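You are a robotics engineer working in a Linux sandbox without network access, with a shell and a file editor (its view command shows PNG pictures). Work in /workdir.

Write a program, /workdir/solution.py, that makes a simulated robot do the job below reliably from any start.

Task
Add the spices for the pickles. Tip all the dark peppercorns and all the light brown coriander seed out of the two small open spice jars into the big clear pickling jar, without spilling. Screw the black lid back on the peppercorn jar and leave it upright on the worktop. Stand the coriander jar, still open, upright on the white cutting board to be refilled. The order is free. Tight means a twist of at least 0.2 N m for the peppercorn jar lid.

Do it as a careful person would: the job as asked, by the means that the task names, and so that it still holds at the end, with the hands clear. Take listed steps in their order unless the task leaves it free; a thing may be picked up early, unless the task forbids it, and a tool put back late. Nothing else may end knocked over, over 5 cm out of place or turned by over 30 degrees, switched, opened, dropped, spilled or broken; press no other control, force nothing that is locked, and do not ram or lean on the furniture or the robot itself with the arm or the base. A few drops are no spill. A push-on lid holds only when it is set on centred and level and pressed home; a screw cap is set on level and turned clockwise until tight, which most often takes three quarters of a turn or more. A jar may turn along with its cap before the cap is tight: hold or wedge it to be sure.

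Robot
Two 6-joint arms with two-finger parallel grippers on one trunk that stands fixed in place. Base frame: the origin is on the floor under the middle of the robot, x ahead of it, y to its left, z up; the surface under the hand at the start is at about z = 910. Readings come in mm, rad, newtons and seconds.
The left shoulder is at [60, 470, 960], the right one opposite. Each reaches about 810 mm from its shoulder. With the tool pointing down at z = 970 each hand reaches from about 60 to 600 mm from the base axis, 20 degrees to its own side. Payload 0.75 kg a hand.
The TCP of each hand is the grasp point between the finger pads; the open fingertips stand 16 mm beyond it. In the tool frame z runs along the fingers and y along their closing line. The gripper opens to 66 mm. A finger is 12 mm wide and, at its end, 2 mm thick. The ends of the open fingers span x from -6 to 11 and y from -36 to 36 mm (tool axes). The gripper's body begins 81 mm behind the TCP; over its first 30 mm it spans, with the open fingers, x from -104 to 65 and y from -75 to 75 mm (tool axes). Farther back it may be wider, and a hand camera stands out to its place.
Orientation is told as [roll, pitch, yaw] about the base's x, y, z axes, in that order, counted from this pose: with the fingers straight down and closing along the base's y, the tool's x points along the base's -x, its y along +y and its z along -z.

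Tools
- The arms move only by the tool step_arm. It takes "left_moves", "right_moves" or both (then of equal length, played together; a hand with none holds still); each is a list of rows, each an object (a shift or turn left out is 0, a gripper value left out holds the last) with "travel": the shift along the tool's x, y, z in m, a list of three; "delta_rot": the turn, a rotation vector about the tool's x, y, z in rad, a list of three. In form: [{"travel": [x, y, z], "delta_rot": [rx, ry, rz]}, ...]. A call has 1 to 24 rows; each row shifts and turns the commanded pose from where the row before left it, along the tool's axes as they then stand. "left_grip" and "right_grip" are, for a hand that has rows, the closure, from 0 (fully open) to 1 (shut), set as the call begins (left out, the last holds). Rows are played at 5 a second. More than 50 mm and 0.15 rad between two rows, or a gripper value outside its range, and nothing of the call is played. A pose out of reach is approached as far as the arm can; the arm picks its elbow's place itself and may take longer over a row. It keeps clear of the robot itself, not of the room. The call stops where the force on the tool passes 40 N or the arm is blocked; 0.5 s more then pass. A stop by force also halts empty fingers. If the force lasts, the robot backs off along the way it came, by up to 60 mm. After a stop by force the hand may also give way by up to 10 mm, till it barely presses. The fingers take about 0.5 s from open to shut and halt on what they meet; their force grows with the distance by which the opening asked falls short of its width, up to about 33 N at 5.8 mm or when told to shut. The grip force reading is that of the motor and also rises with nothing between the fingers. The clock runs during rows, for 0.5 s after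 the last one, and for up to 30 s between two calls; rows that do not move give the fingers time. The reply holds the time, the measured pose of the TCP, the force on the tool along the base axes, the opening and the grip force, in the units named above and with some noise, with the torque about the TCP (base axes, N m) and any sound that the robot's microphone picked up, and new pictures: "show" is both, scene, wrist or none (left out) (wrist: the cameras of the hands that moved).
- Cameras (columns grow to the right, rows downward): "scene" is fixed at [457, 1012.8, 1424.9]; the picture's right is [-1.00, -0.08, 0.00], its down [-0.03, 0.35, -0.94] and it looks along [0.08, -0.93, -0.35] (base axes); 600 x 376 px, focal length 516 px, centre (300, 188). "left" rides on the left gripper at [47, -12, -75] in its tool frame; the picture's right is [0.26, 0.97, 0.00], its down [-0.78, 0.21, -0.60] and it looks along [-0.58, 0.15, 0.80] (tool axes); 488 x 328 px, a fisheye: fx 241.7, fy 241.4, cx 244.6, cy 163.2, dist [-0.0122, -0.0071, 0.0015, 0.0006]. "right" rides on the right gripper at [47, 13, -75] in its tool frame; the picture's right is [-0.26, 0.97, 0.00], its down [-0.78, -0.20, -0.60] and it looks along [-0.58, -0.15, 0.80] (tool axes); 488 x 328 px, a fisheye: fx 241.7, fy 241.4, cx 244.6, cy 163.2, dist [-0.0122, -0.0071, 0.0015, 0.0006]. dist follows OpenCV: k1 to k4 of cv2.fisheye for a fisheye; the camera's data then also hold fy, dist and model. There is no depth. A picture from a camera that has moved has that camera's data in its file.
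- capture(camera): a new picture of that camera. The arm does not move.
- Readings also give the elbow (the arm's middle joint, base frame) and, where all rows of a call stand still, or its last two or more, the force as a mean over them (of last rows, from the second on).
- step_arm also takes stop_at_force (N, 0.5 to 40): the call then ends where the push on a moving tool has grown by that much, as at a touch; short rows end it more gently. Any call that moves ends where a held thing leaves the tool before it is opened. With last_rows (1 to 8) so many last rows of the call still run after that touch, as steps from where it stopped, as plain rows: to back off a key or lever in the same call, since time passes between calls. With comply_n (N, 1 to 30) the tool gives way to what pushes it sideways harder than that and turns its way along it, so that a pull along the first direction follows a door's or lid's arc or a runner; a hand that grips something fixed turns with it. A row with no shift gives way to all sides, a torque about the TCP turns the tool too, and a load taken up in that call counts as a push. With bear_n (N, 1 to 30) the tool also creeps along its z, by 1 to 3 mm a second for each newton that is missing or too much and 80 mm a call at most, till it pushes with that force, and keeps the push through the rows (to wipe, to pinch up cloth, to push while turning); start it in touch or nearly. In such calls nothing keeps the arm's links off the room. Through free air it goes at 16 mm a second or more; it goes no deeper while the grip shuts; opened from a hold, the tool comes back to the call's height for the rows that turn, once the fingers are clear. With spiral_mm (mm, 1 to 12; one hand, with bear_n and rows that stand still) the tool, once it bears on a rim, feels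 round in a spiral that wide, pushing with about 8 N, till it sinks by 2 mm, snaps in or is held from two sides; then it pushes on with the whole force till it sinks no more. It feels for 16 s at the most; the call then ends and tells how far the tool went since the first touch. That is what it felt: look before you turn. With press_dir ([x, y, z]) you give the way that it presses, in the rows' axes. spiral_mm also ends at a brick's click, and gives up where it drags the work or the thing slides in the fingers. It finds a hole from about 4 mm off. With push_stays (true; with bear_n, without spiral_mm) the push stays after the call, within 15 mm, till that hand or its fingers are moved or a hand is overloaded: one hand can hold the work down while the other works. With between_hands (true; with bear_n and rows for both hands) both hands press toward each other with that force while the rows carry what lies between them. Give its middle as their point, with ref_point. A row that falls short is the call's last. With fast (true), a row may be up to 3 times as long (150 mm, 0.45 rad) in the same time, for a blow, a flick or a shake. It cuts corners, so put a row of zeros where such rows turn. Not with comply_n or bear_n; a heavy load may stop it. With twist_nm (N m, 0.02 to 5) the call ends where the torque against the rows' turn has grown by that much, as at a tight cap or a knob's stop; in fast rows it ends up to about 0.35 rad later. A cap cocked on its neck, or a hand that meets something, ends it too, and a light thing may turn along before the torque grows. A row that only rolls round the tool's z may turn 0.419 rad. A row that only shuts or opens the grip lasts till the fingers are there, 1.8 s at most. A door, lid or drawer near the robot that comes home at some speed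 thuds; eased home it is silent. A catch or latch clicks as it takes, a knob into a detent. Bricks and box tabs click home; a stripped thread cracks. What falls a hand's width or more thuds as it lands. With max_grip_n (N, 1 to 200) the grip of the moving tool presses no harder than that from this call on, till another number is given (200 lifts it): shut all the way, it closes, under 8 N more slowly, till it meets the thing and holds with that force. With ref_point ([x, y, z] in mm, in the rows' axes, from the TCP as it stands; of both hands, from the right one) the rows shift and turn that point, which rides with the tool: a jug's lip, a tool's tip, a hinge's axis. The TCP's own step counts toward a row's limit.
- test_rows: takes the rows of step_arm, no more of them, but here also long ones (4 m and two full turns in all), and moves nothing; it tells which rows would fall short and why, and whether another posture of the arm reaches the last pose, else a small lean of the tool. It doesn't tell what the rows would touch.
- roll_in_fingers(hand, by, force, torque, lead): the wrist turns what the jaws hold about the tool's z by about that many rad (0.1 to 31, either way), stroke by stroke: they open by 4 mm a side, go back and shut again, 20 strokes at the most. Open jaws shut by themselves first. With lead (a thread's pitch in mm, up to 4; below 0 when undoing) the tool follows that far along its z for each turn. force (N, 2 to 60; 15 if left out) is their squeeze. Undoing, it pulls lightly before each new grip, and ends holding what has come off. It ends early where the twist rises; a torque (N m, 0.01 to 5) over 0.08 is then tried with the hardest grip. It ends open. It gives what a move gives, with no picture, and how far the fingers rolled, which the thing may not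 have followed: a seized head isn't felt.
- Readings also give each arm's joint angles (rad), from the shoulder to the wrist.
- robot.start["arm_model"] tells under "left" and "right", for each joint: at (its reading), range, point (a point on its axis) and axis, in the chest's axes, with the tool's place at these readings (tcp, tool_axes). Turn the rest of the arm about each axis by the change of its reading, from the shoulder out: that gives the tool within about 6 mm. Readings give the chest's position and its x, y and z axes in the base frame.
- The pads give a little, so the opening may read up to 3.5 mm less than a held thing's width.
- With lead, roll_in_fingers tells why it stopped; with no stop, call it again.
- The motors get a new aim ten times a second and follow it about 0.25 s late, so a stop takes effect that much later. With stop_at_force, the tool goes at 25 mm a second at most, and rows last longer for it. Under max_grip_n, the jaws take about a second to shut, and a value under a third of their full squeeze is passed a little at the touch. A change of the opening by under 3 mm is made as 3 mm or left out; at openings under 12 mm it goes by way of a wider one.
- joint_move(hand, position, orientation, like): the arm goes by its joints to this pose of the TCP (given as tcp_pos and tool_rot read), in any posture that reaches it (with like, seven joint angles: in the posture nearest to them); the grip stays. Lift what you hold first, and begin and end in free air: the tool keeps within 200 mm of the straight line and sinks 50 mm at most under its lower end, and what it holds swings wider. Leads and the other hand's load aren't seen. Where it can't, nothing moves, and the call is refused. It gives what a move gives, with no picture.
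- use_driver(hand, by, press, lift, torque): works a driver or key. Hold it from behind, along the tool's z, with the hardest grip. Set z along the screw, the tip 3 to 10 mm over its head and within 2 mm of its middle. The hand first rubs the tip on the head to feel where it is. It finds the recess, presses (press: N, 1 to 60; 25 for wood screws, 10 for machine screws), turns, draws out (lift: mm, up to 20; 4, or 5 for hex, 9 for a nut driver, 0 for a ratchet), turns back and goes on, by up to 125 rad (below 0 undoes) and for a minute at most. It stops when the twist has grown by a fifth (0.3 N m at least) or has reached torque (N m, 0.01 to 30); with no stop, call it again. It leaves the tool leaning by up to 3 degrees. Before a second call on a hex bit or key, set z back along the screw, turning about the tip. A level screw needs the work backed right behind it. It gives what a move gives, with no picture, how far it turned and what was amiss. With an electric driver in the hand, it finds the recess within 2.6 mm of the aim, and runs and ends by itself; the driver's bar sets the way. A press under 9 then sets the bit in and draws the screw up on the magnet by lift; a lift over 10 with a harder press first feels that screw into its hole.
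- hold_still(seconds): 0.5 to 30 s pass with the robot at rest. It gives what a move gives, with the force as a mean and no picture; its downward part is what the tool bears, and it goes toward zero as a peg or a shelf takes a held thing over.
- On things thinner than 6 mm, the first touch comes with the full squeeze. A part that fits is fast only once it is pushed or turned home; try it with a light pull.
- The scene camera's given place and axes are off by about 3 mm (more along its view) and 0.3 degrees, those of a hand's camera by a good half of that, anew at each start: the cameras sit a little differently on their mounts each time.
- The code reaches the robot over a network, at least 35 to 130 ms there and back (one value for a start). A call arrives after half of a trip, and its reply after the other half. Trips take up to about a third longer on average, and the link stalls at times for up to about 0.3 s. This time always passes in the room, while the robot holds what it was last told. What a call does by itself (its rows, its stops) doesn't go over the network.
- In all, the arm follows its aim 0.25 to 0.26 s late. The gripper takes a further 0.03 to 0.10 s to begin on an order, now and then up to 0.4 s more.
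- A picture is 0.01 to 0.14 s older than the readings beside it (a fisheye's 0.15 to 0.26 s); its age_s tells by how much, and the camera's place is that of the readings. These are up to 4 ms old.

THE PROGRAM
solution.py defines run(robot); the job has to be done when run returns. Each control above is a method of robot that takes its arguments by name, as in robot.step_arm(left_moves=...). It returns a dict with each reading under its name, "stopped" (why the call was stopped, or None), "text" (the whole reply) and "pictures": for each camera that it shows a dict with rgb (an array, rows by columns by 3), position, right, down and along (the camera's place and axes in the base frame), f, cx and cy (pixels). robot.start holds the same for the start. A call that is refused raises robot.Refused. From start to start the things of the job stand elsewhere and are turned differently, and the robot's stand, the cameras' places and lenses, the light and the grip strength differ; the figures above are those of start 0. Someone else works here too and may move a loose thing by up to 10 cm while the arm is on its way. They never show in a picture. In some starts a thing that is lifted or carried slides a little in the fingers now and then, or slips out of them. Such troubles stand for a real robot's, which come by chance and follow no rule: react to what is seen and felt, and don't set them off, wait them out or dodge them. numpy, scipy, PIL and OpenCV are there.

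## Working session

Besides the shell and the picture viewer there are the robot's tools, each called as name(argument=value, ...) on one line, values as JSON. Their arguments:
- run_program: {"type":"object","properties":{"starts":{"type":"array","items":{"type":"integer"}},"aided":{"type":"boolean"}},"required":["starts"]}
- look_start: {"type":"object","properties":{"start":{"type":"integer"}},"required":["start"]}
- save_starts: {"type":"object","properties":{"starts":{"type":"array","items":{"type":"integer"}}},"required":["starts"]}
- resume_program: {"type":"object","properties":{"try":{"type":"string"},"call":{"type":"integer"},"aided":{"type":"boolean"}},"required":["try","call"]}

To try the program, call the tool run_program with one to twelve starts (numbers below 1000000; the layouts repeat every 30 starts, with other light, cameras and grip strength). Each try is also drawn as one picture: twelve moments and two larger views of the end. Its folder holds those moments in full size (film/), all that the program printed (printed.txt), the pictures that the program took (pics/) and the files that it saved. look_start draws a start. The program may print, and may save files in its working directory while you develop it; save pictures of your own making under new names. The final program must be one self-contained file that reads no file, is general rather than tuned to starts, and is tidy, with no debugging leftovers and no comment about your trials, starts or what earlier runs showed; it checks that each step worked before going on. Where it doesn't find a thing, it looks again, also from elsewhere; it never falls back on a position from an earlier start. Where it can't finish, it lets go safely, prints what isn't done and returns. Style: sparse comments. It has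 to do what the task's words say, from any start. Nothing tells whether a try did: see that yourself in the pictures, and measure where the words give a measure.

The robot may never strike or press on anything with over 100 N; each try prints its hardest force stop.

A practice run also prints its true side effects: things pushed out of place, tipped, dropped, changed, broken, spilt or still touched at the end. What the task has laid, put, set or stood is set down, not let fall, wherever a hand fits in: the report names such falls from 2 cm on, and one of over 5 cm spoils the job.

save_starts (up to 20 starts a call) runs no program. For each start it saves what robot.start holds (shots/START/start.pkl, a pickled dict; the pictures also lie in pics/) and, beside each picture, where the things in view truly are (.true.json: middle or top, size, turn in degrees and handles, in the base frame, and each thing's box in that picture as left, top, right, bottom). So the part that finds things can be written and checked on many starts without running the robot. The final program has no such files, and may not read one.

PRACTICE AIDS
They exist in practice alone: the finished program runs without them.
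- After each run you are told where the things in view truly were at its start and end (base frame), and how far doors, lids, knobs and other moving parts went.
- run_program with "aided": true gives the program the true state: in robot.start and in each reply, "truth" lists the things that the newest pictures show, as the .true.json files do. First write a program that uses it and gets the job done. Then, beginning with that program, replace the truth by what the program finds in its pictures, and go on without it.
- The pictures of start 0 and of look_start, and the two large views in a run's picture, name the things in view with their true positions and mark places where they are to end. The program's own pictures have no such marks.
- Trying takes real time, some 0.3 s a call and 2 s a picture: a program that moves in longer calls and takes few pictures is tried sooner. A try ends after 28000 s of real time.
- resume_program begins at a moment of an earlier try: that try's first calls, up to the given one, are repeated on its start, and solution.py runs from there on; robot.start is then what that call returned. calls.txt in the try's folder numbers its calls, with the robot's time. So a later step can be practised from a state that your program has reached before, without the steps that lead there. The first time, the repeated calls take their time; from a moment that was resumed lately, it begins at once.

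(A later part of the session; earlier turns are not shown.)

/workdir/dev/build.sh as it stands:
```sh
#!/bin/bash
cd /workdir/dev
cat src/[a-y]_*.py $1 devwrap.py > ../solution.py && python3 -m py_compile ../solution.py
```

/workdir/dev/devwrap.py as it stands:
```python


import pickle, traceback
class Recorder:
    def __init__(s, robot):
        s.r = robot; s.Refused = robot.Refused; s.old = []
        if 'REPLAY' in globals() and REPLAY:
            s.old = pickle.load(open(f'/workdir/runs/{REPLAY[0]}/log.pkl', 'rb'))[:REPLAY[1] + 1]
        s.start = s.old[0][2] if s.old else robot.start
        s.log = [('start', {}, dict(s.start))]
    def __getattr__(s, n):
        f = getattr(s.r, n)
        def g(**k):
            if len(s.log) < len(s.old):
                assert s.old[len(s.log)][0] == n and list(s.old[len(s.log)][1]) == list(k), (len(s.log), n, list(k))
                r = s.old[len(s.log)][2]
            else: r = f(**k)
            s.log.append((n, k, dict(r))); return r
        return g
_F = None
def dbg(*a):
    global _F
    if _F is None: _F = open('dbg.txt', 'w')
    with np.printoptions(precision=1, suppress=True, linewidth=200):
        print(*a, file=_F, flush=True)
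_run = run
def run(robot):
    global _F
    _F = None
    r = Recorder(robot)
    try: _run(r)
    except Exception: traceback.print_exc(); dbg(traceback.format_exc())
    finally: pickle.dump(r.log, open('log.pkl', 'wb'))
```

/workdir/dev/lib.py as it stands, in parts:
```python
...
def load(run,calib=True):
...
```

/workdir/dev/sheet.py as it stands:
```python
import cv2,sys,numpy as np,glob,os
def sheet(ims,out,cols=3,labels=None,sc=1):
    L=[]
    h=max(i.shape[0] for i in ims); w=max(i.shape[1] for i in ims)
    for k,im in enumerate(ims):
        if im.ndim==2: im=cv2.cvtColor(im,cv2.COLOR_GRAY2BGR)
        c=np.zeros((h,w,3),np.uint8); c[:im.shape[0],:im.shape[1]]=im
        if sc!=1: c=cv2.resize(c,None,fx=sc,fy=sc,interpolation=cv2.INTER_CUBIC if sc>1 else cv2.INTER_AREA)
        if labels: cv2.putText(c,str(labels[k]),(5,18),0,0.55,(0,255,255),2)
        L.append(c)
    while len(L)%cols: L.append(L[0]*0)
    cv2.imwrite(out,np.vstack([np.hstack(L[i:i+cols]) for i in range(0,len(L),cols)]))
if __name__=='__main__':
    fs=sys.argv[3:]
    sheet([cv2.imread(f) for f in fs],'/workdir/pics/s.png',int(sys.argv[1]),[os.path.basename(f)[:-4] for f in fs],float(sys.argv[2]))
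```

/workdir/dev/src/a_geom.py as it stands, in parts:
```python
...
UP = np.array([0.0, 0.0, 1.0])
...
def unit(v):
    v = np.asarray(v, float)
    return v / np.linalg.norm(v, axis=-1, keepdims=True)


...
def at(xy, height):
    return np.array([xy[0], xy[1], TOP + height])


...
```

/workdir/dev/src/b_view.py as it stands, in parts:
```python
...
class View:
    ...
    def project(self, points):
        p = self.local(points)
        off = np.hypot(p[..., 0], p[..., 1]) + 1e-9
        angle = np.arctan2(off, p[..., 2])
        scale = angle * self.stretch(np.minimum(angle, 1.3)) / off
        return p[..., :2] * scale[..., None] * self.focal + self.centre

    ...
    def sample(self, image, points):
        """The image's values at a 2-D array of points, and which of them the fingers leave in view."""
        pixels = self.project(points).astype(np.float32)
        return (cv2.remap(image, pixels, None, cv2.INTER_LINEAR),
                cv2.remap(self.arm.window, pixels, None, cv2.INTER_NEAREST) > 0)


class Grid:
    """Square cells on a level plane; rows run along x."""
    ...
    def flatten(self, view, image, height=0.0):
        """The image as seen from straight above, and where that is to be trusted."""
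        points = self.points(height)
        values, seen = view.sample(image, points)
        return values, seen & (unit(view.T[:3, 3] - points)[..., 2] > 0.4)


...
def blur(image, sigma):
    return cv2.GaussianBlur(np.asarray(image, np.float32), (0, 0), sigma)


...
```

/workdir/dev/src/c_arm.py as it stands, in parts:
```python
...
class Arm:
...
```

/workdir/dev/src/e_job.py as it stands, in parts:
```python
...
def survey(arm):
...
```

View /workdir/pics/s.png

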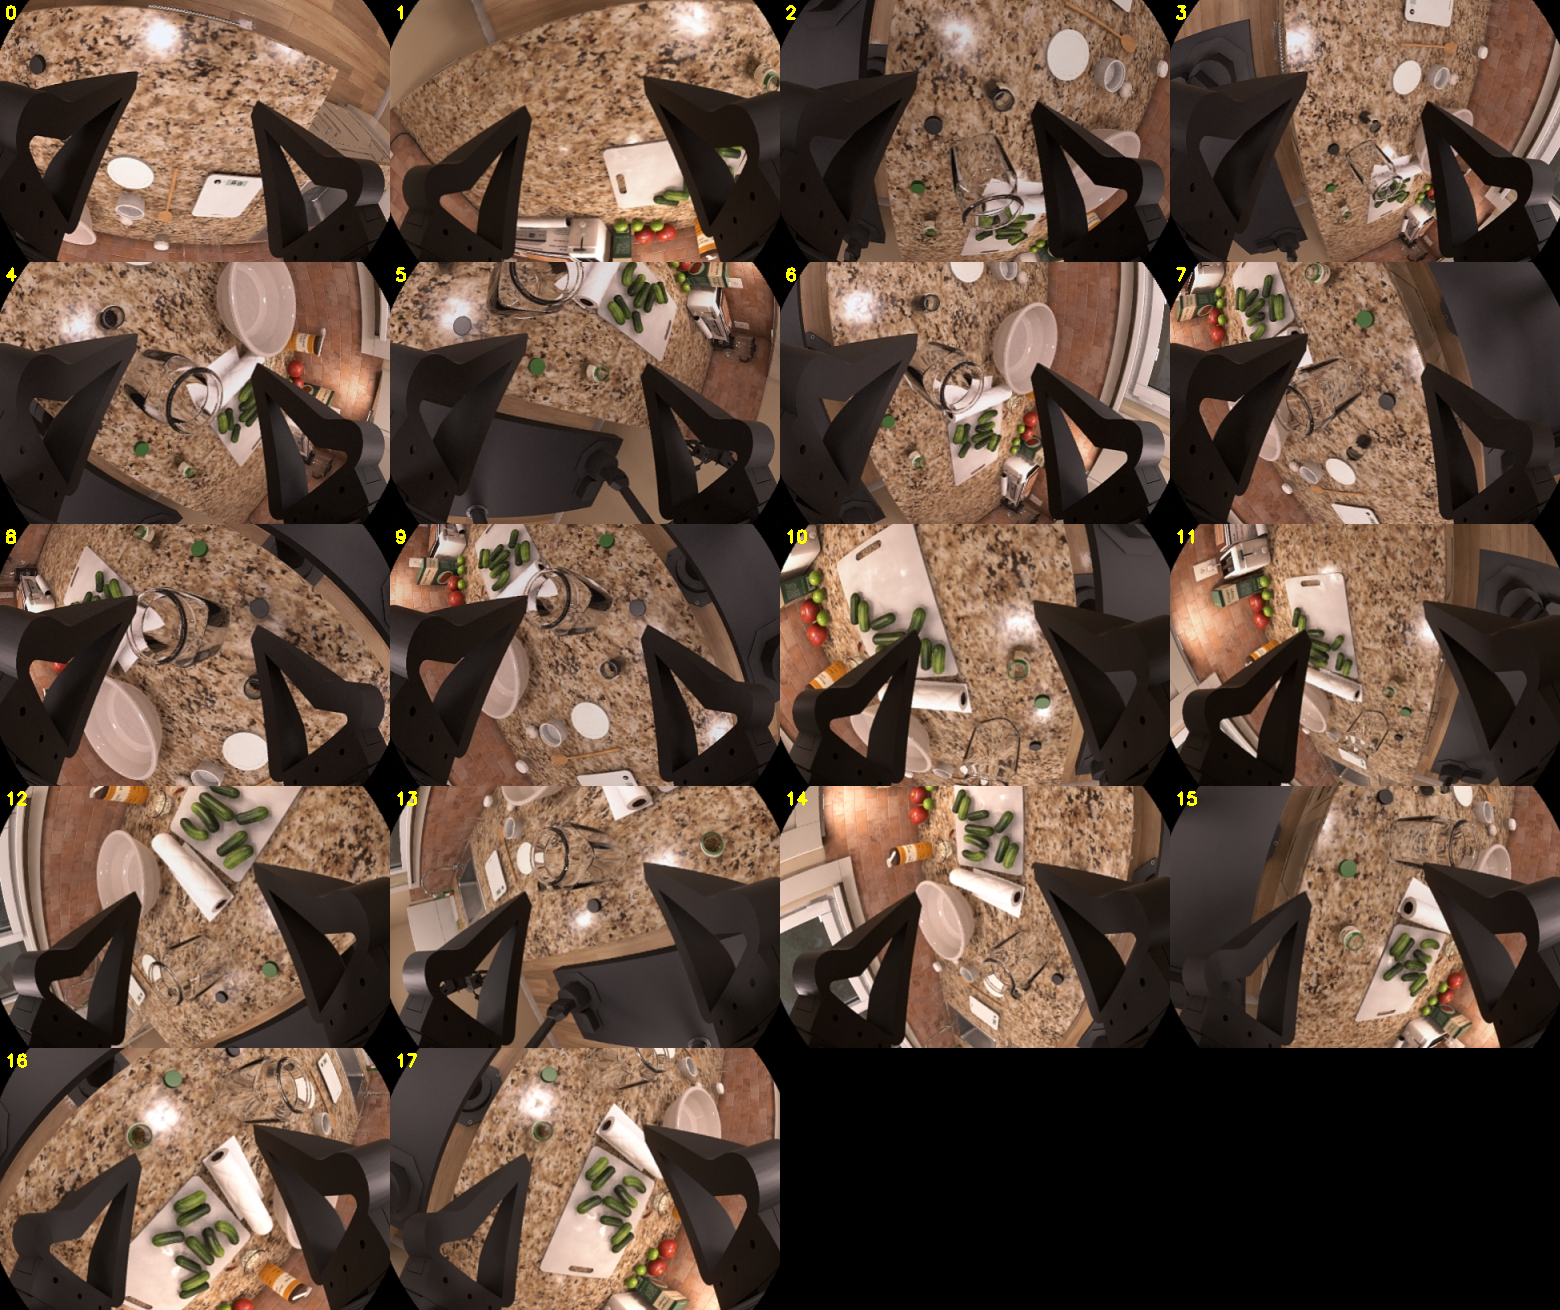

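```bash
cd /workdir/dev; cat > exp10.py <<'EOF'

def run(robot):
    arms=[Arm(robot,h) for h in('left','right')]
    for a in arms: survey(a)
EOF
./build.sh exp10.py
```

```text
(no output)
```

run_program(starts=[3,6,7,9,11,14,17,19,22,23,25,28], aided=true)

```text
start 3: the program ran to its end; ended at 85 s after 38 calls; force stops 0; side effects: none; picture: runs/015_start3/film.png
truly, at the start (base frame, mm): peppercorn jar middle [410.0, 227.0, 956.0], turned 93.0 degrees; pickling jar middle [472.0, 14.0, 1005.0], turned 79.0 degrees; coriander jar middle [465.0, -210.0, 956.0], turned 103.0 degrees; cutting board top [699.0, -360.0, 920.0], turned -90.0 degrees; pickling cucumber middle [610.0, -337.0, 934.0], turned -132.0 degrees; pickling cucumber middle [586.0, -239.0, 935.0], turned -112.0 degrees; top drawer middle [509.0, 428.0, 784.0], slid to 0.0 (shut 0.0, open 475.0); peppercorn jar lid middle [380.0, 120.0, 917.0], turned -90.0 degrees; pickling cucumber middle [617.0, -255.0, 934.0], turned -113.0 degrees; jar lid middle [650.0, 340.0, 916.0], turned -90.0 degrees
truly, at the end (base frame, mm): peppercorn jar middle [410.0, 227.0, 956.0], turned 93.0 degrees; pickling jar middle [472.0, 14.0, 1005.0], turned 79.0 degrees; coriander jar middle [465.0, -210.0, 956.0], turned 103.0 degrees; cutting board top [699.0, -360.0, 920.0], turned -90.0 degrees; pickling cucumber middle [610.0, -337.0, 934.0], turned -132.0 degrees; kitchen scale tare button middle [624.0, 565.0, 929.0], slid to -0.0 (shut 0.0, open 2.0); pickling cucumber middle [586.0, -239.0, 935.0], turned -112.0 degrees; peppercorn jar lid middle [380.0, 120.0, 917.0], turned -90.0 degrees; pickling cucumber middle [617.0, -255.0, 934.0], turned -113.0 degrees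; jar lid middle [650.0, 340.0, 916.0], turned -90.0 degrees
truly, parts that move: top drawer slides from 0 (shut) to 475 (open) mm: 0 at the start, 0 to 0 on the way, 0 at the end; kitchen scale tare button slides from 0 (shut) to 2 (open) mm: -0 at the start, -0 to -0 on the way, -0 at the end

start 6: the program ran to its end; ended at 88 s after 38 calls; force stops 0; side effects: none; picture: runs/015_start6/film.png
truly, at the start (base frame, mm): peppercorn jar middle [445.0, 140.0, 956.0], turned -60.0 degrees; pickling jar middle [550.0, -64.0, 1005.0], turned -169.0 degrees; coriander jar middle [540.0, -268.0, 956.0], turned -39.0 degrees; cutting board top [749.0, -460.0, 920.0], turned -90.0 degrees; coriander jar lid middle [405.0, -180.0, 917.0], turned -90.0 degrees; pickling cucumber middle [636.0, -339.0, 935.0], turned -112.0 degrees; pickling cucumber middle [660.0, -437.0, 934.0], turned -132.0 degrees; pickling cucumber middle [667.0, -355.0, 934.0], turned -113.0 degrees
truly, at the end (base frame, mm): peppercorn jar middle [445.0, 140.0, 956.0], turned -60.0 degrees; pickling jar middle [550.0, -64.0, 1005.0], turned -169.0 degrees; coriander jar middle [540.0, -268.0, 956.0], turned -39.0 degrees; cutting board top [749.0, -460.0, 920.0], turned -90.0 degrees; coriander jar lid middle [405.0, -180.0, 917.0], turned -90.0 degrees; pickling cucumber middle [636.0, -339.0, 935.0], turned -112.0 degrees; pickling cucumber middle [660.0, -437.0, 934.0], turned -132.0 degrees; pickling cucumber middle [667.0, -355.0, 934.0], turned -113.0 degrees
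truly, parts that move: kitchen scale tare button slides from 0 (shut) to 2 (open) mm: -0 at the start, -0 to -0 on the way, -0 at the end

start 7: the program ran to its end; ended at 85 s after 38 calls; force stops 0; side effects: none; picture: runs/015_start7/film.png
truly, at the start (base frame, mm): peppercorn jar middle [464.0, 227.0, 956.0], turned 138.0 degrees; pickling jar middle [468.0, 33.0, 1005.0], turned 85.0 degrees; coriander jar middle [441.0, -121.0, 956.0], turned 159.0 degrees; cutting board top [699.0, -310.0, 920.0], turned -90.0 degrees; peppercorn jar lid middle [380.0, 170.0, 917.0], turned -90.0 degrees; pickling cucumber middle [610.0, -287.0, 934.0], turned -132.0 degrees; top drawer middle [509.0, 478.0, 784.0], slid to 0.0 (shut 0.0, open 475.0); jar lid middle [650.0, 390.0, 916.0], turned -90.0 degrees
truly, at the end (base frame, mm): peppercorn jar middle [464.0, 227.0, 956.0], turned 138.0 degrees; pickling jar middle [468.0, 33.0, 1005.0], turned 85.0 degrees; coriander jar middle [441.0, -121.0, 956.0], turned 159.0 degrees; cutting board top [699.0, -310.0, 920.0], turned -90.0 degrees; peppercorn jar lid middle [380.0, 170.0, 917.0], turned -90.0 degrees; pickling cucumber middle [610.0, -287.0, 934.0], turned -132.0 degrees; kitchen scale tare button middle [624.0, 615.0, 929.0], slid to -0.0 (shut 0.0, open 2.0); jar lid middle [650.0, 390.0, 916.0], turned -90.0 degrees
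truly, parts that move: top drawer slides from 0 (shut) to 475 (open) mm: 0 at the start, 0 to 0 on the way, 0 at the end; kitchen scale tare button slides from 0 (shut) to 2 (open) mm: -0 at the start, -0 to -0 on the way, -0 at the end

start 9: the program ran to its end; ended at 83 s after 36 calls; force stops 0; side effects: none; picture: runs/015_start9/film.png
truly, at the start (base frame, mm): peppercorn jar middle [430.0, 229.0, 956.0], turned 98.0 degrees; pickling jar middle [409.0, 40.0, 1005.0], turned -1.0 degrees; coriander jar middle [427.0, -159.0, 956.0], turned -3.0 degrees; peppercorn jar lid middle [330.0, 170.0, 917.0], turned -90.0 degrees; kitchen scale tare button middle [574.0, 615.0, 929.0], slid to -0.0 (shut 0.0, open 2.0); pickling cucumber middle [560.0, -287.0, 934.0], turned -132.0 degrees; jar lid middle [600.0, 390.0, 916.0], turned -90.0 degrees; pickling cucumber middle [536.0, -189.0, 935.0], turned -112.0 degrees; pickling cucumber middle [567.0, -205.0, 934.0], turned -113.0 degrees; cutting board middle [649.0, -329.0, 915.0], turned -89.0 degrees
truly, at the end (base frame, mm): peppercorn jar middle [430.0, 229.0, 956.0], turned 98.0 degrees; pickling jar middle [409.0, 40.0, 1005.0], turned -1.0 degrees; coriander jar middle [427.0, -159.0, 956.0], turned -3.0 degrees; cutting board top [649.0, -310.0, 920.0], turned -90.0 degrees; peppercorn jar lid middle [330.0, 170.0, 917.0], turned -90.0 degrees; kitchen scale tare button middle [574.0, 615.0, 929.0], slid to -0.0 (shut 0.0, open 2.0); pickling cucumber middle [560.0, -287.0, 934.0], turned -132.0 degrees; jar lid middle [600.0, 390.0, 916.0], turned -90.0 degrees; pickling cucumber middle [536.0, -189.0, 935.0], turned -112.0 degrees; pickling cucumber middle [567.0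, -205.0, 934.0], turned -113.0 degrees; cutting board middle [649.0, -329.0, 915.0], turned -89.0 degrees
truly, parts that move: kitchen scale tare button slides from 0 (shut) to 2 (open) mm: -0 at the start, -0 to -0 on the way, -0 at the end; top drawer slides from 0 (shut) to 475 (open) mm: 0 at the start, 0 to 0 on the way, 0 at the end

start 11: the program ran to its end; ended at 86 s after 36 calls; force stops 0; side effects: none; picture: runs/015_start11/film.png
truly, at the start (base frame, mm): peppercorn jar middle [399.0, 165.0, 956.0], turned -6.0 degrees; pickling jar middle [417.0, -16.0, 1005.0], turned 6.0 degrees; coriander jar middle [402.0, -236.0, 956.0], turned 133.0 degrees; cutting board top [649.0, -360.0, 920.0], turned -90.0 degrees; pickling cucumber middle [560.0, -337.0, 934.0], turned -132.0 degrees; kitchen scale tare button middle [574.0, 565.0, 929.0], slid to -0.0 (shut 0.0, open 2.0); pickling cucumber middle [536.0, -239.0, 935.0], turned -112.0 degrees; jar lid middle [600.0, 340.0, 916.0], turned -90.0 degrees; pickling cucumber middle [567.0, -255.0, 934.0], turned -113.0 degrees; peppercorn jar lid middle [330.0, 120.0, 917.0], turned -90.0 degrees; cutting board middle [649.0, -379.0, 915.0], turned -89.0 degrees; pickling cucumber middle [661.0, -361.0, 935.0], turned -174.0 degrees
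truly, at the end (base frame, mm): peppercorn jar middle [399.0, 165.0, 956.0], turned -6.0 degrees; pickling jar middle [417.0, -16.0, 1005.0], turned 6.0 degrees; coriander jar middle [402.0, -236.0, 956.0], turned 133.0 degrees; cutting board top [649.0, -360.0, 920.0], turned -90.0 degrees; pickling cucumber middle [560.0, -337.0, 934.0], turned -132.0 degrees; kitchen scale tare button middle [574.0, 565.0, 929.0], slid to -0.0 (shut 0.0, open 2.0); pickling cucumber middle [536.0, -239.0, 935.0], turned -112.0 degrees; jar lid middle [600.0, 340.0, 916.0], turned -90.0 degrees; pickling cucumber middle [567.0, -255.0, 934.0], turned -113.0 degrees; peppercorn jar lid middle [330.0, 120.0, 917.0], turned -90.0 degrees; cutting board middle [649.0, -379.0, 915.0], turned -89.0 degrees; pickling cucumber middle [661.0, -361.0, 935.0], turned -174.0 degrees
truly, parts that move: kitchen scale tare button slides from 0 (shut) to 2 (open) mm: -0 at the start, -0 to -0 on the way, -0 at the end; top drawer slides from 0 (shut) to 475 (open) mm: 0 at the start, 0 to 0 on the way, 0 at the end

start 14: the program ran to its end; ended at 84 s after 37 calls; force stops 0; side effects: none; picture: runs/015_start14/film.png
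truly, at the start (base frame, mm): peppercorn jar middle [387.0, 239.0, 956.0], turned 91.0 degrees; pickling jar middle [489.0, 118.0, 1005.0], turned 104.0 degrees; coriander jar middle [476.0, -170.0, 956.0], turned -111.0 degrees; cutting board top [699.0, -310.0, 920.0], turned -90.0 degrees; peppercorn jar lid middle [380.0, 170.0, 917.0], turned -90.0 degrees; pickling cucumber middle [610.0, -287.0, 934.0], turned -132.0 degrees; top drawer middle [509.0, 478.0, 784.0], slid to 0.0 (shut 0.0, open 475.0); jar lid middle [650.0, 390.0, 916.0], turned -90.0 degrees
truly, at the end (base frame, mm): peppercorn jar middle [387.0, 239.0, 956.0], turned 91.0 degrees; pickling jar middle [489.0, 118.0, 1005.0], turned 104.0 degrees; coriander jar middle [476.0, -170.0, 956.0], turned -111.0 degrees; cutting board top [699.0, -310.0, 920.0], turned -90.0 degrees; peppercorn jar lid middle [380.0, 170.0, 917.0], turned -90.0 degrees; pickling cucumber middle [610.0, -287.0, 934.0], turned -132.0 degrees; jar lid middle [650.0, 390.0, 916.0], turned -90.0 degrees
truly, parts that move: top drawer slides from 0 (shut) to 475 (open) mm: 0 at the start, 0 to 0 on the way, 0 at the end; kitchen scale tare button slides from 0 (shut) to 2 (open) mm: -0 at the start, -0 to -0 on the way, -0 at the end

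start 17: the program ran to its end; ended at 84 s after 36 calls; force stops 0; side effects: none; picture: runs/015_start17/film.png
truly, at the start (base frame, mm): peppercorn jar middle [385.0, 232.0, 956.0], turned 14.0 degrees; pickling jar middle [460.0, 0.0, 1005.0], turned 87.0 degrees; coriander jar middle [407.0, -206.0, 956.0], turned -150.0 degrees; cutting board top [699.0, -310.0, 920.0], turned -90.0 degrees; peppercorn jar lid middle [380.0, 170.0, 917.0], turned -90.0 degrees; pickling cucumber middle [610.0, -287.0, 934.0], turned -132.0 degrees; top drawer middle [509.0, 478.0, 784.0], slid to 0.0 (shut 0.0, open 475.0); jar lid middle [650.0, 390.0, 916.0], turned -90.0 degrees
truly, at the end (base frame, mm): peppercorn jar middle [385.0, 232.0, 956.0], turned 14.0 degrees; pickling jar middle [460.0, 0.0, 1005.0], turned 87.0 degrees; coriander jar middle [407.0, -206.0, 956.0], turned -150.0 degrees; cutting board top [699.0, -310.0, 920.0], turned -90.0 degrees; peppercorn jar lid middle [380.0, 170.0, 917.0], turned -90.0 degrees; kitchen scale tare button middle [624.0, 615.0, 929.0], slid to -0.0 (shut 0.0, open 2.0); pickling cucumber middle [610.0, -287.0, 934.0], turned -132.0 degrees; jar lid middle [650.0, 390.0, 916.0], turned -90.0 degrees
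truly, parts that move: top drawer slides from 0 (shut) to 475 (open) mm: 0 at the start, 0 to 0 on the way, 0 at the end; kitchen scale tare button slides from 0 (shut) to 2 (open) mm: -0 at the start, -0 to -0 on the way, -0 at the end

start 19: the program ran to its end; ended at 83 s after 36 calls; force stops 0; side effects: none; picture: runs/015_start19/film.png
truly, at the start (base frame, mm): peppercorn jar middle [432.0, 358.0, 956.0], turned -71.0 degrees; pickling jar middle [466.0, 102.0, 1005.0], turned -163.0 degrees; coriander jar middle [372.0, -87.0, 956.0], turned 1.0 degrees; peppercorn jar lid middle [380.0, 220.0, 917.0], turned -90.0 degrees; jar lid middle [650.0, 440.0, 916.0], turned -90.0 degrees; top drawer middle [509.0, 528.0, 784.0], slid to 0.0 (shut 0.0, open 475.0); pickling cucumber middle [610.0, -237.0, 934.0], turned -132.0 degrees
truly, at the end (base frame, mm): peppercorn jar middle [432.0, 358.0, 956.0], turned -71.0 degrees; pickling jar middle [466.0, 102.0, 1005.0], turned -163.0 degrees; coriander jar middle [372.0, -87.0, 956.0], turned 1.0 degrees; cutting board top [699.0, -260.0, 920.0], turned -90.0 degrees; peppercorn jar lid middle [380.0, 220.0, 917.0], turned -90.0 degrees; jar lid middle [650.0, 440.0, 916.0], turned -90.0 degrees; kitchen scale tare button middle [624.0, 665.0, 929.0], slid to -0.0 (shut 0.0, open 2.0); pickling cucumber middle [610.0, -237.0, 934.0], turned -132.0 degrees
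truly, parts that move: top drawer slides from 0 (shut) to 475 (open) mm: 0 at the start, 0 to 0 on the way, 0 at the end; kitchen scale tare button slides from 0 (shut) to 2 (open) mm: -0 at the start, -0 to -0 on the way, -0 at the end

start 22: the program ran to its end; ended at 85 s after 37 calls; force stops 0; side effects: none; picture: runs/015_start22/film.png
truly, at the start (base frame, mm): peppercorn jar middle [326.0, 235.0, 956.0], turned 67.0 degrees; pickling jar middle [428.0, 49.0, 1005.0], turned -2.0 degrees; coriander jar middle [377.0, -149.0, 956.0], turned -64.0 degrees; cutting board top [649.0, -360.0, 920.0], turned -90.0 degrees; pickling cucumber middle [560.0, -337.0, 934.0], turned -132.0 degrees; kitchen scale tare button middle [574.0, 565.0, 929.0], slid to -0.0 (shut 0.0, open 2.0); pickling cucumber middle [536.0, -239.0, 935.0], turned -112.0 degrees; jar lid middle [600.0, 340.0, 916.0], turned -90.0 degrees; pickling cucumber middle [567.0, -255.0, 934.0], turned -113.0 degrees; peppercorn jar lid middle [330.0, 120.0, 917.0], turned -90.0 degrees; cutting board middle [649.0, -379.0, 915.0], turned -89.0 degrees; pickling cucumber middle [661.0, -361.0, 935.0], turned -174.0 degrees
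truly, at the end (base frame, mm): peppercorn jar middle [326.0, 235.0, 956.0], turned 67.0 degrees; pickling jar middle [428.0, 49.0, 1005.0], turned -2.0 degrees; coriander jar middle [377.0, -149.0, 956.0], turned -64.0 degrees; cutting board top [649.0, -360.0, 920.0], turned -90.0 degrees; pickling cucumber middle [560.0, -337.0, 934.0], turned -132.0 degrees; kitchen scale tare button middle [574.0, 565.0, 929.0], slid to -0.0 (shut 0.0, open 2.0); pickling cucumber middle [536.0, -239.0, 935.0], turned -112.0 degrees; jar lid middle [600.0, 340.0, 916.0], turned -90.0 degrees; pickling cucumber middle [567.0, -255.0, 934.0], turned -113.0 degrees; peppercorn jar lid middle [330.0, 120.0, 917.0], turned -90.0 degrees; cutting board middle [649.0, -379.0, 915.0], turned -89.0 degrees; pickling cucumber middle [661.0, -361.0, 935.0], turned -174.0 degrees
truly, parts that move: kitchen scale tare button slides from 0 (shut) to 2 (open) mm: -0 at the start, -0 to -0 on the way, -0 at the end; top drawer slides from 0 (shut) to 475 (open) mm: 0 at the start, 0 to 0 on the way, 0 at the end

start 23: the program ran to its end; ended at 86 s after 38 calls; force stops 0; side effects: none; picture: runs/015_start23/film.png
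truly, at the start (base frame, mm): peppercorn jar middle [377.0, 297.0, 956.0], turned 136.0 degrees; pickling jar middle [500.0, 172.0, 1005.0], turned 78.0 degrees; coriander jar middle [517.0, 58.0, 956.0], turned -84.0 degrees; cutting board top [699.0, -260.0, 920.0], turned -90.0 degrees; peppercorn jar lid middle [380.0, 220.0, 917.0], turned -90.0 degrees; jar lid middle [650.0, 440.0, 916.0], turned -90.0 degrees; top drawer middle [509.0, 528.0, 784.0], slid to 0.0 (shut 0.0, open 475.0); pickling cucumber middle [610.0, -237.0, 934.0], turned -132.0 degrees
truly, at the end (base frame, mm): peppercorn jar middle [377.0, 297.0, 956.0], turned 136.0 degrees; pickling jar middle [500.0, 172.0, 1005.0], turned 78.0 degrees; coriander jar middle [517.0, 58.0, 956.0], turned -84.0 degrees; cutting board top [699.0, -260.0, 920.0], turned -90.0 degrees; peppercorn jar lid middle [380.0, 220.0, 917.0], turned -90.0 degrees; jar lid middle [650.0, 440.0, 916.0], turned -90.0 degrees; pickling cucumber middle [610.0, -237.0, 934.0], turned -132.0 degrees; kitchen scale tare button middle [624.0, 665.0, 929.0], slid to -0.0 (shut 0.0, open 2.0)
truly, parts that move: top drawer slides from 0 (shut) to 475 (open) mm: 0 at the start, 0 to 0 on the way, 0 at the end; kitchen scale tare button slides from 0 (shut) to 2 (open) mm: -0 at the start, -0 to -0 on the way, -0 at the end

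start 25: the program ran to its end; ended at 89 s after 38 calls; force stops 0; side effects: none; picture: runs/015_start25/film.png
truly, at the start (base frame, mm): peppercorn jar middle [434.0, 288.0, 956.0], turned 169.0 degrees; pickling jar middle [505.0, 40.0, 1005.0], turned 71.0 degrees; coriander jar middle [415.0, -228.0, 956.0], turned -26.0 degrees; cutting board top [699.0, -360.0, 920.0], turned -90.0 degrees; pickling cucumber middle [610.0, -337.0, 934.0], turned -132.0 degrees; pickling cucumber middle [586.0, -239.0, 935.0], turned -112.0 degrees; top drawer middle [509.0, 428.0, 784.0], slid to 0.0 (shut 0.0, open 475.0); peppercorn jar lid middle [380.0, 120.0, 917.0], turned -90.0 degrees; jar lid middle [650.0, 340.0, 916.0], turned -90.0 degrees; pickling cucumber middle [617.0, -255.0, 934.0], turned -113.0 degrees
truly, at the end (base frame, mm): peppercorn jar middle [434.0, 288.0, 956.0], turned 169.0 degrees; pickling jar middle [505.0, 40.0, 1005.0], turned 71.0 degrees; coriander jar middle [415.0, -228.0, 956.0], turned -26.0 degrees; cutting board top [699.0, -360.0, 920.0], turned -90.0 degrees; pickling cucumber middle [610.0, -337.0, 934.0], turned -132.0 degrees; pickling cucumber middle [586.0, -239.0, 935.0], turned -112.0 degrees; peppercorn jar lid middle [380.0, 120.0, 917.0], turned -90.0 degrees; pickling cucumber middle [617.0, -255.0, 934.0], turned -113.0 degrees; jar lid middle [650.0, 340.0, 916.0], turned -90.0 degrees
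truly, parts that move: top drawer slides from 0 (shut) to 475 (open) mm: 0 at the start, 0 to 0 on the way, 0 at the end; kitchen scale tare button slides from 0 (shut) to 2 (open) mm: -0 at the start, -0 to -0 on the way, -0 at the end

start 28: the program ran to its end; ended at 84 s after 36 calls; force stops 0; side effects: none; picture: runs/015_start28/film.png
truly, at the start (base frame, mm): peppercorn jar middle [414.0, 299.0, 956.0], turned -157.0 degrees; pickling jar middle [502.0, 119.0, 1005.0], turned -176.0 degrees; coriander jar middle [488.0, -35.0, 956.0], turned 64.0 degrees; cutting board top [699.0, -260.0, 920.0], turned -90.0 degrees; peppercorn jar lid middle [380.0, 220.0, 917.0], turned -90.0 degrees; jar lid middle [650.0, 440.0, 916.0], turned -90.0 degrees; top drawer middle [509.0, 528.0, 784.0], slid to 0.0 (shut 0.0, open 475.0); pickling cucumber middle [610.0, -237.0, 934.0], turned -132.0 degrees
truly, at the end (base frame, mm): peppercorn jar middle [414.0, 299.0, 956.0], turned -157.0 degrees; pickling jar middle [502.0, 119.0, 1005.0], turned -176.0 degrees; coriander jar middle [488.0, -35.0, 956.0], turned 64.0 degrees; cutting board top [699.0, -260.0, 920.0], turned -90.0 degrees; peppercorn jar lid middle [380.0, 220.0, 917.0], turned -90.0 degrees; jar lid middle [650.0, 440.0, 916.0], turned -90.0 degrees; kitchen scale tare button middle [624.0, 665.0, 929.0], slid to -0.0 (shut 0.0, open 2.0); pickling cucumber middle [610.0, -237.0, 934.0], turned -132.0 degrees
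truly, parts that move: top drawer slides from 0 (shut) to 475 (open) mm: 0 at the start, 0 to 0 on the way, 0 at the end; kitchen scale tare button slides from 0 (shut) to 2 (open) mm: -0 at the start, -0 to -0 on the way, -0 at the end
```

```bash
cd /workdir/dev; cat > t10.py <<'EOF'
exec(open('lib.py').read())
for s in sys.argv[1:]:
    t=time.time()
    try:
        L,arms,V=load(f'015_start{s}')
        print(s,round(time.time()-t,1),[np.round(np.r_[np.degrees(a.error[:6]),a.error[6:9]],1).tolist() for a in arms],flush=True)
    except Exception as e: print(s,'FAIL',repr(e))
EOF
export OMP_NUM_THREADS=1 OPENBLAS_NUM_THREADS=1; (python3 t10.py 3 6 7 9 11 14 > /tmp/a.txt &  python3 t10.py 17 19 22 23 25 28 > /tmp/b.txt; wait); cat /tmp/a.txt /tmp/b.txt
```

```text
3 15.1 [[-1.0, 0.4, -0.1, 2.4, -1.0, 1.9, -0.5, -0.7, -1.1], [-0.3, 0.2, 0.5, 0.1, 0.1, -4.0, 0.5, 0.7, 2.1]]
6 14.7 [[1.7, -0.0, -0.0, -5.0, 1.5, 2.3, 1.0, 1.4, -0.6], [0.8, 0.3, 0.2, -2.0, 0.6, 1.6, -1.0, -1.4, 0.9]]
7 15.4 [[0.8, -0.8, -0.4, -1.1, 1.5, -4.2, 0.1, 2.7, -1.8], [-0.4, -0.1, -0.5, 3.0, -0.6, -2.2, -0.1, -2.7, 0.0]]
9 15.0 [[1.5, 0.8, 0.1, -3.4, 0.2, 0.4, 0.6, 2.2, -0.1], [-0.0, -0.1, -0.3, 0.9, -1.0, 1.1, -0.5, -2.2, 1.2]]
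11 15.5 [[0.8, -0.4, -0.1, -4.0, -0.7, 1.4, 0.3, 1.4, -0.8], [-0.0, 0.4, 0.0, -1.5, 1.8, -1.5, -0.3, -1.4, 0.6]]
14 15.4 [[-1.4, 0.1, -0.3, 6.6, -0.3, -0.8, -0.8, -0.7, -0.7], [-0.6, 0.2, 0.1, 3.5, -1.8, 2.2, 0.8, 0.7, 1.8]]
17 15.2 [[0.7, 0.1, 0.2, 1.2, 2.9, 0.1, 0.8, -0.5, 0.6], [1.5, -0.4, 0.2, -1.8, -2.2, -0.9, -0.8, 0.5, 2.6]]
19 15.1 [[0.7, -0.2, 0.2, -3.6, 0.7, -2.4, 0.2, 1.7, -0.7], [-0.3, -0.4, 0.0, -0.2, 2.6, 2.5, -0.2, -1.7, -0.3]]
22 15.4 [[-0.3, -0.2, -0.5, -1.4, -2.4, -1.2, -0.4, 1.5, -1.8], [-0.8, -0.4, -0.5, 0.4, 0.8, -2.2, 0.4, -1.5, 0.0]]
23 15.0 [[0.6, 0.1, 0.1, -4.0, -3.7, -2.6, -0.1, 1.8, 0.3], [-1.0, -0.3, 0.1, 0.7, 0.1, 1.4, 0.2, -1.9, -0.2]]
25 15.8 [[-1.6, 0.1, 0.1, 4.0, -1.3, -0.1, -0.7, -1.8, -0.3], [-0.2, -0.1, 0.1, -0.5, 1.5, 0.8, 0.7, 1.8, 0.7]]
28 15.5 [[0.6, 0.4, -0.5, -1.3, 1.4, -1.3, 0.0, 2.1, -0.3], [-0.5, 0.3, -0.1, 2.4, -0.1, -1.5, -0.0, -2.2, 0.5]]
```

```bash
cd /workdir/dev; cat >> lib.py <<'EOF'
def truth_of(L,k=None):
    d={}
    for n,kw,r in (L if k is None else L[:k+1]):
        for t in r.get('truth',[]) or []:
            if 'centre' in t: d[t['name']]=t
    return d
STARTS=[3,6,7,9,11,14,17,19,22,23,25,28]
EOF
cat > t11.py <<'EOF'
exec(open('lib.py').read())
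import warnings; warnings.simplefilter('ignore')
G=Grid((220,-400),(720,440),2.0)
ims=[]
for s in sys.argv[1:]:
    L,arms,V=load(f'015_start{s}')
    for h in (0,15,81,187):
        st=[]
        for v in V:
            im,seen=G.flatten(v,v.rgb.astype(np.float32),h); im[~seen]=np.nan; st.append(im)
        ims.append(np.nan_to_num(np.nanmedian(st,0))[::-1,::-1,::-1].astype(np.uint8))
sheet(ims,'/workdir/pics/s.png',2,None,2)
EOF
python3 t11.py 23 9
```

```text
(no output)
```

View /workdir/pics/s.png

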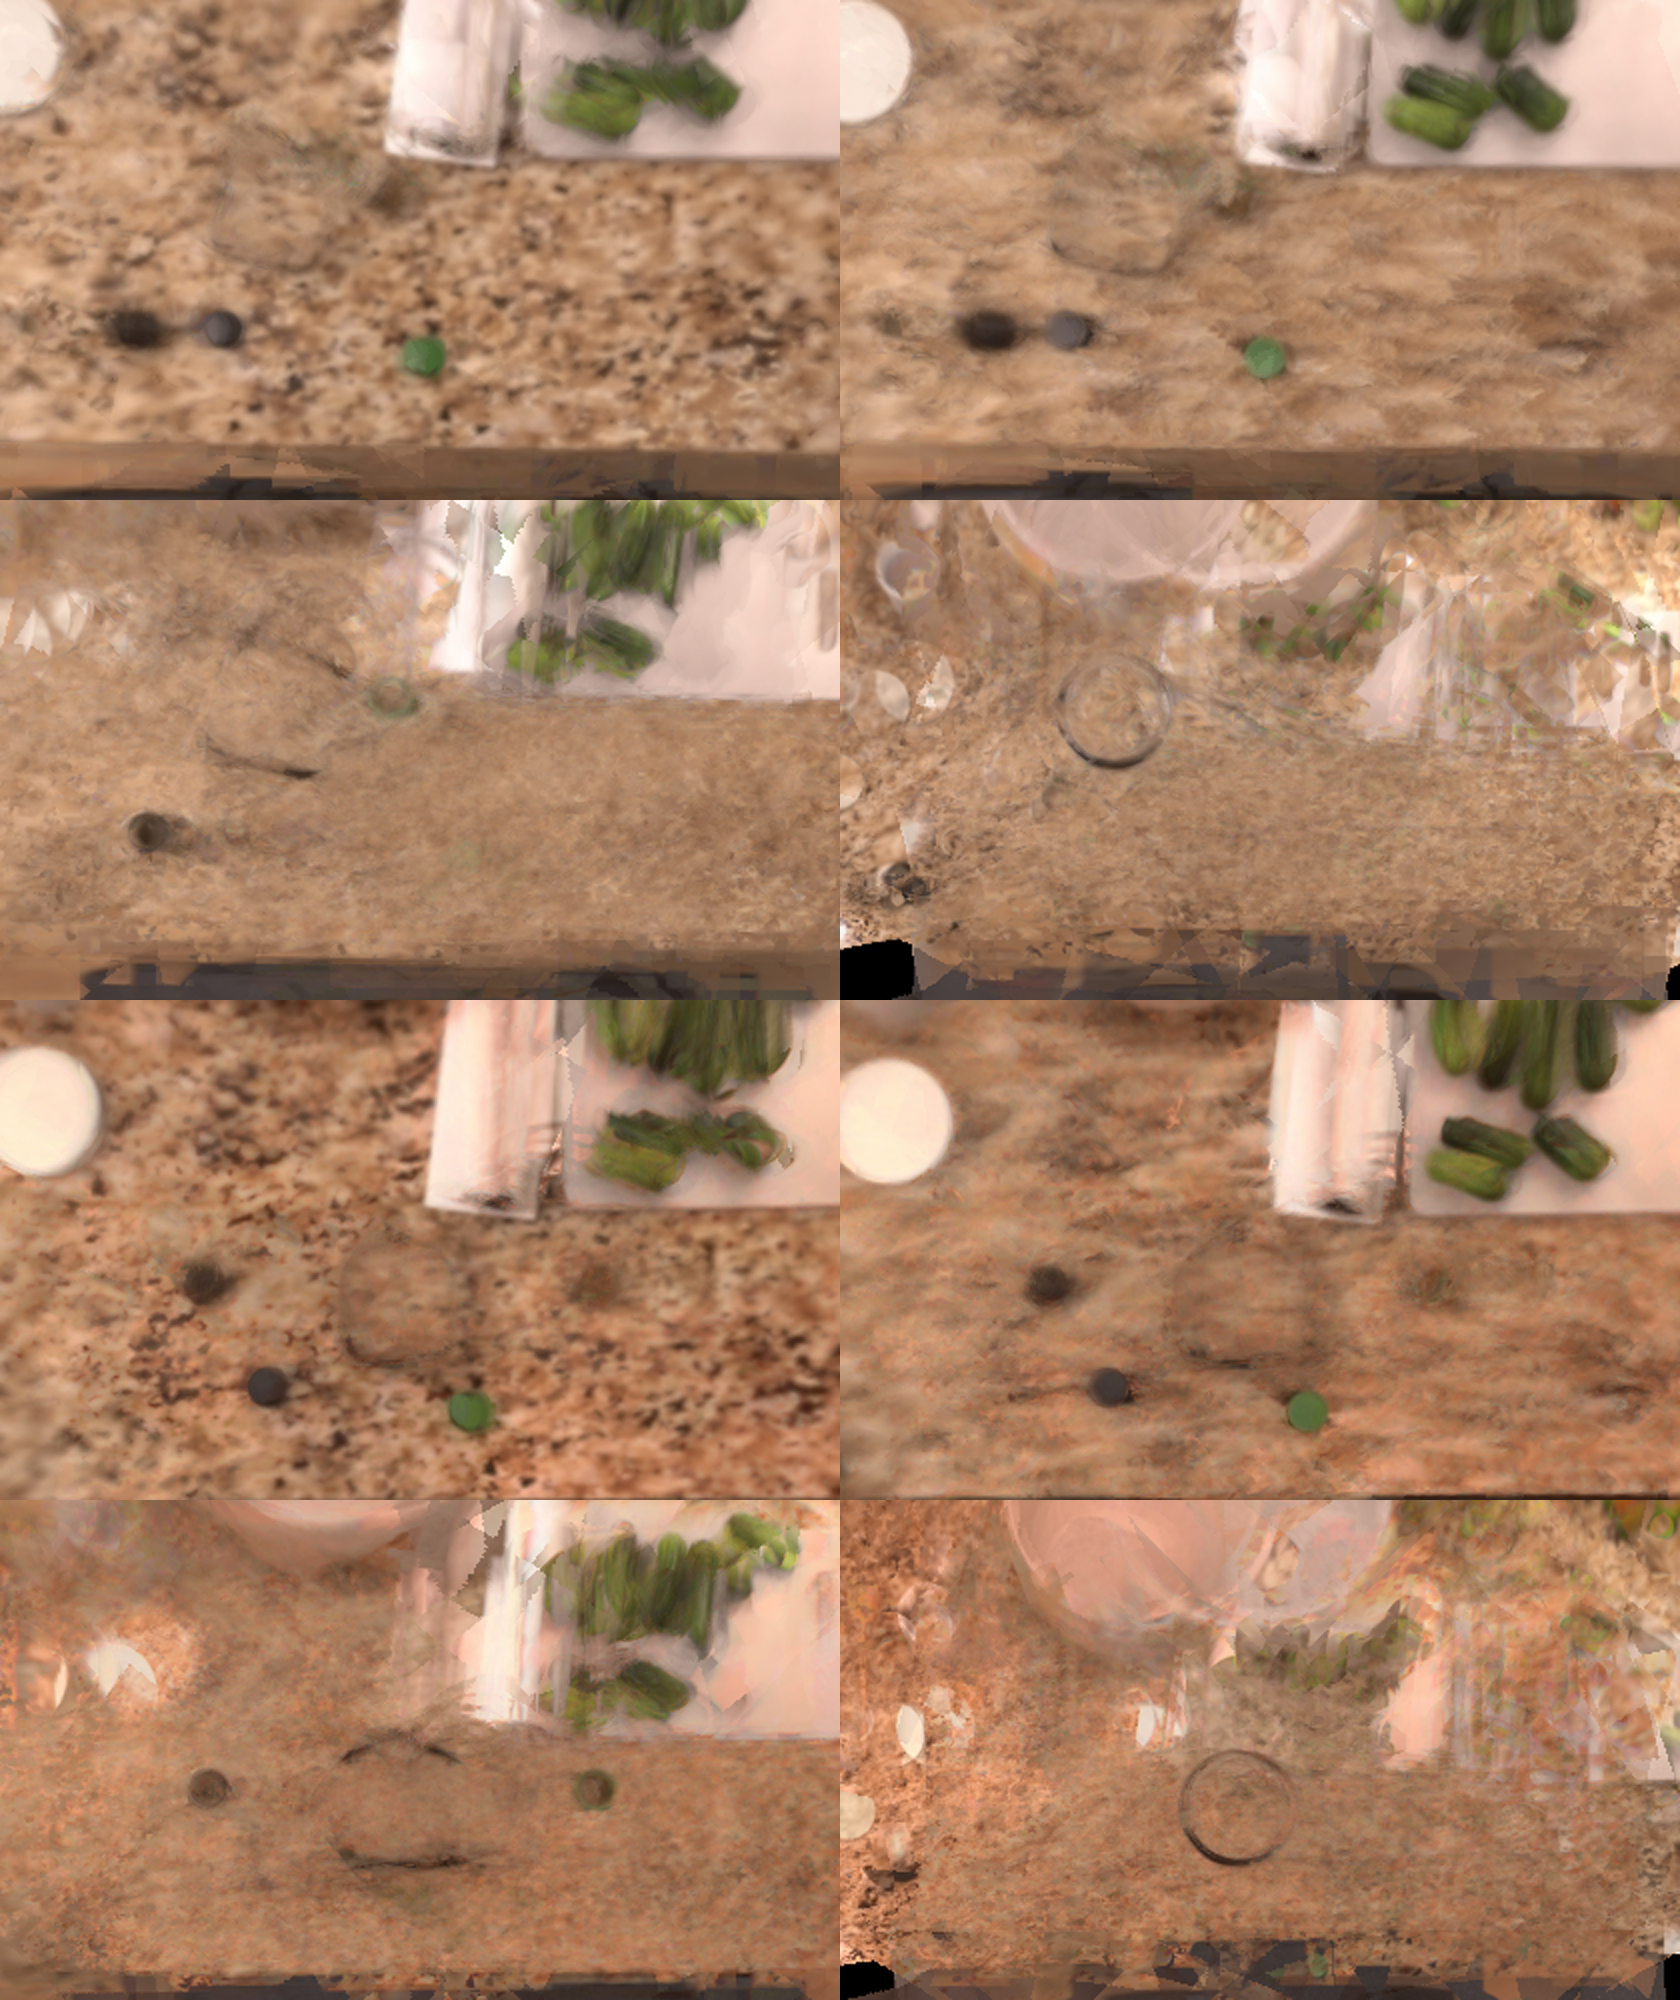

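```bash
cd /workdir/dev; cat > t12.py <<'EOF'
exec(open('lib.py').read())
def edges(v,s=0.7,eps=0.05):
    log=blur(np.log(v.rgb+15.0),s)
    gx=cv2.Sobel(log,-1,1,0)/8; gy=cv2.Sobel(log,-1,0,1)/8
    a=(gx*gx-gy*gy).mean(2); b=(2*gx*gy).mean(2); e=(gx*gx+gy*gy).mean(2)
    a,b,e=[blur(x,0.6) for x in (a,b,e)]
    return np.dstack([a,b])/(e+eps**2+0.5*blur(e,4))[...,None]
def agree(v,P,Tn):
    px=v.project(P); d=v.project(P+Tn)-px; d=unit(d)
    e,seen=v.sample(v.E,P)
    return -(e[...,0]*(d[...,0]**2-d[...,1]**2)+e[...,1]*2*d[...,0]*d[...,1])*seen,seen
t=np.linspace(0,2*np.pi,36,endpoint=False); U=np.c_[np.cos(t),np.sin(t),0*t]; Tn=np.c_[-np.sin(t),np.cos(t),0*t]
spec={'peppercorn jar':(np.arange(10,32,.5),np.arange(0,104,1.)),'coriander jar':(np.arange(10,32,.5),np.arange(0,104,1.)),'peppercorn jar lid':(np.arange(10,32,.5),np.arange(-10,30,1.)),'pickling jar':(np.arange(40,84,1.),np.arange(0,208,2.))}
acc={k:[0,0] for k in spec}
for s in STARTS:
    L,arms,V=load(f'015_start{s}'); tr=truth_of(L)
    for v in V:
        v.E=edges(v).astype(np.float32)
        for k,(R,H) in spec.items():
            c=at(tr[k]['centre'],0)
            if np.linalg.norm(c-v.T[:3,3])>480: continue
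            P=c+R[None,:,None,None]*U+H[:,None,None,None]*UP
            a,seen=agree(v,P.reshape(-1,36,3),Tn)
            acc[k][0]+=a.sum(1).reshape(len(H),len(R)); acc[k][1]+=seen.sum(1).reshape(len(H),len(R))
ims=[]
for k,(a,n) in acc.items():
    m=a/n; R,H=spec[k]
    pk=(ndimage.maximum_filter(m,5)==m)&(m>0.08)
    print(k,[(R[j],H[i],round(float(m[i,j]),2)) for i,j in zip(*np.nonzero(pk))])
    ims.append(cv2.applyColorMap(cv2.resize(np.clip(m[::-1]*450+30,0,255).astype(np.uint8),None,fx=5,fy=5,interpolation=cv2.INTER_NEAREST),cv2.COLORMAP_INFERNO))
sheet(ims,'/workdir/pics/s.png',4,list(acc))
EOF
python3 t12.py | sed 's/np.float64//g'
```

```text
peppercorn jar [((21.5), (12.0), 0.24), ((19.0), (25.0), 0.26), ((21.5), (63.0), 0.32), ((21.5), (69.0), 0.32), ((19.5), (78.0), 0.32)]
coriander jar [((22.0), (10.0), 0.17), ((19.0), (23.0), 0.17), ((17.5), (32.0), 0.17), ((19.5), (72.0), 0.29)]
peppercorn jar lid [((21.5), (7.0), 0.36)]
pickling jar [((59.0), (2.0), 0.11), ((67.0), (132.0), 0.18), ((62.0), (136.0), 0.17), ((45.0), (160.0), 0.26), ((42.0), (164.0), 0.26), ((71.0), (164.0), 0.14), ((53.0), (190.0), 0.34)]
```

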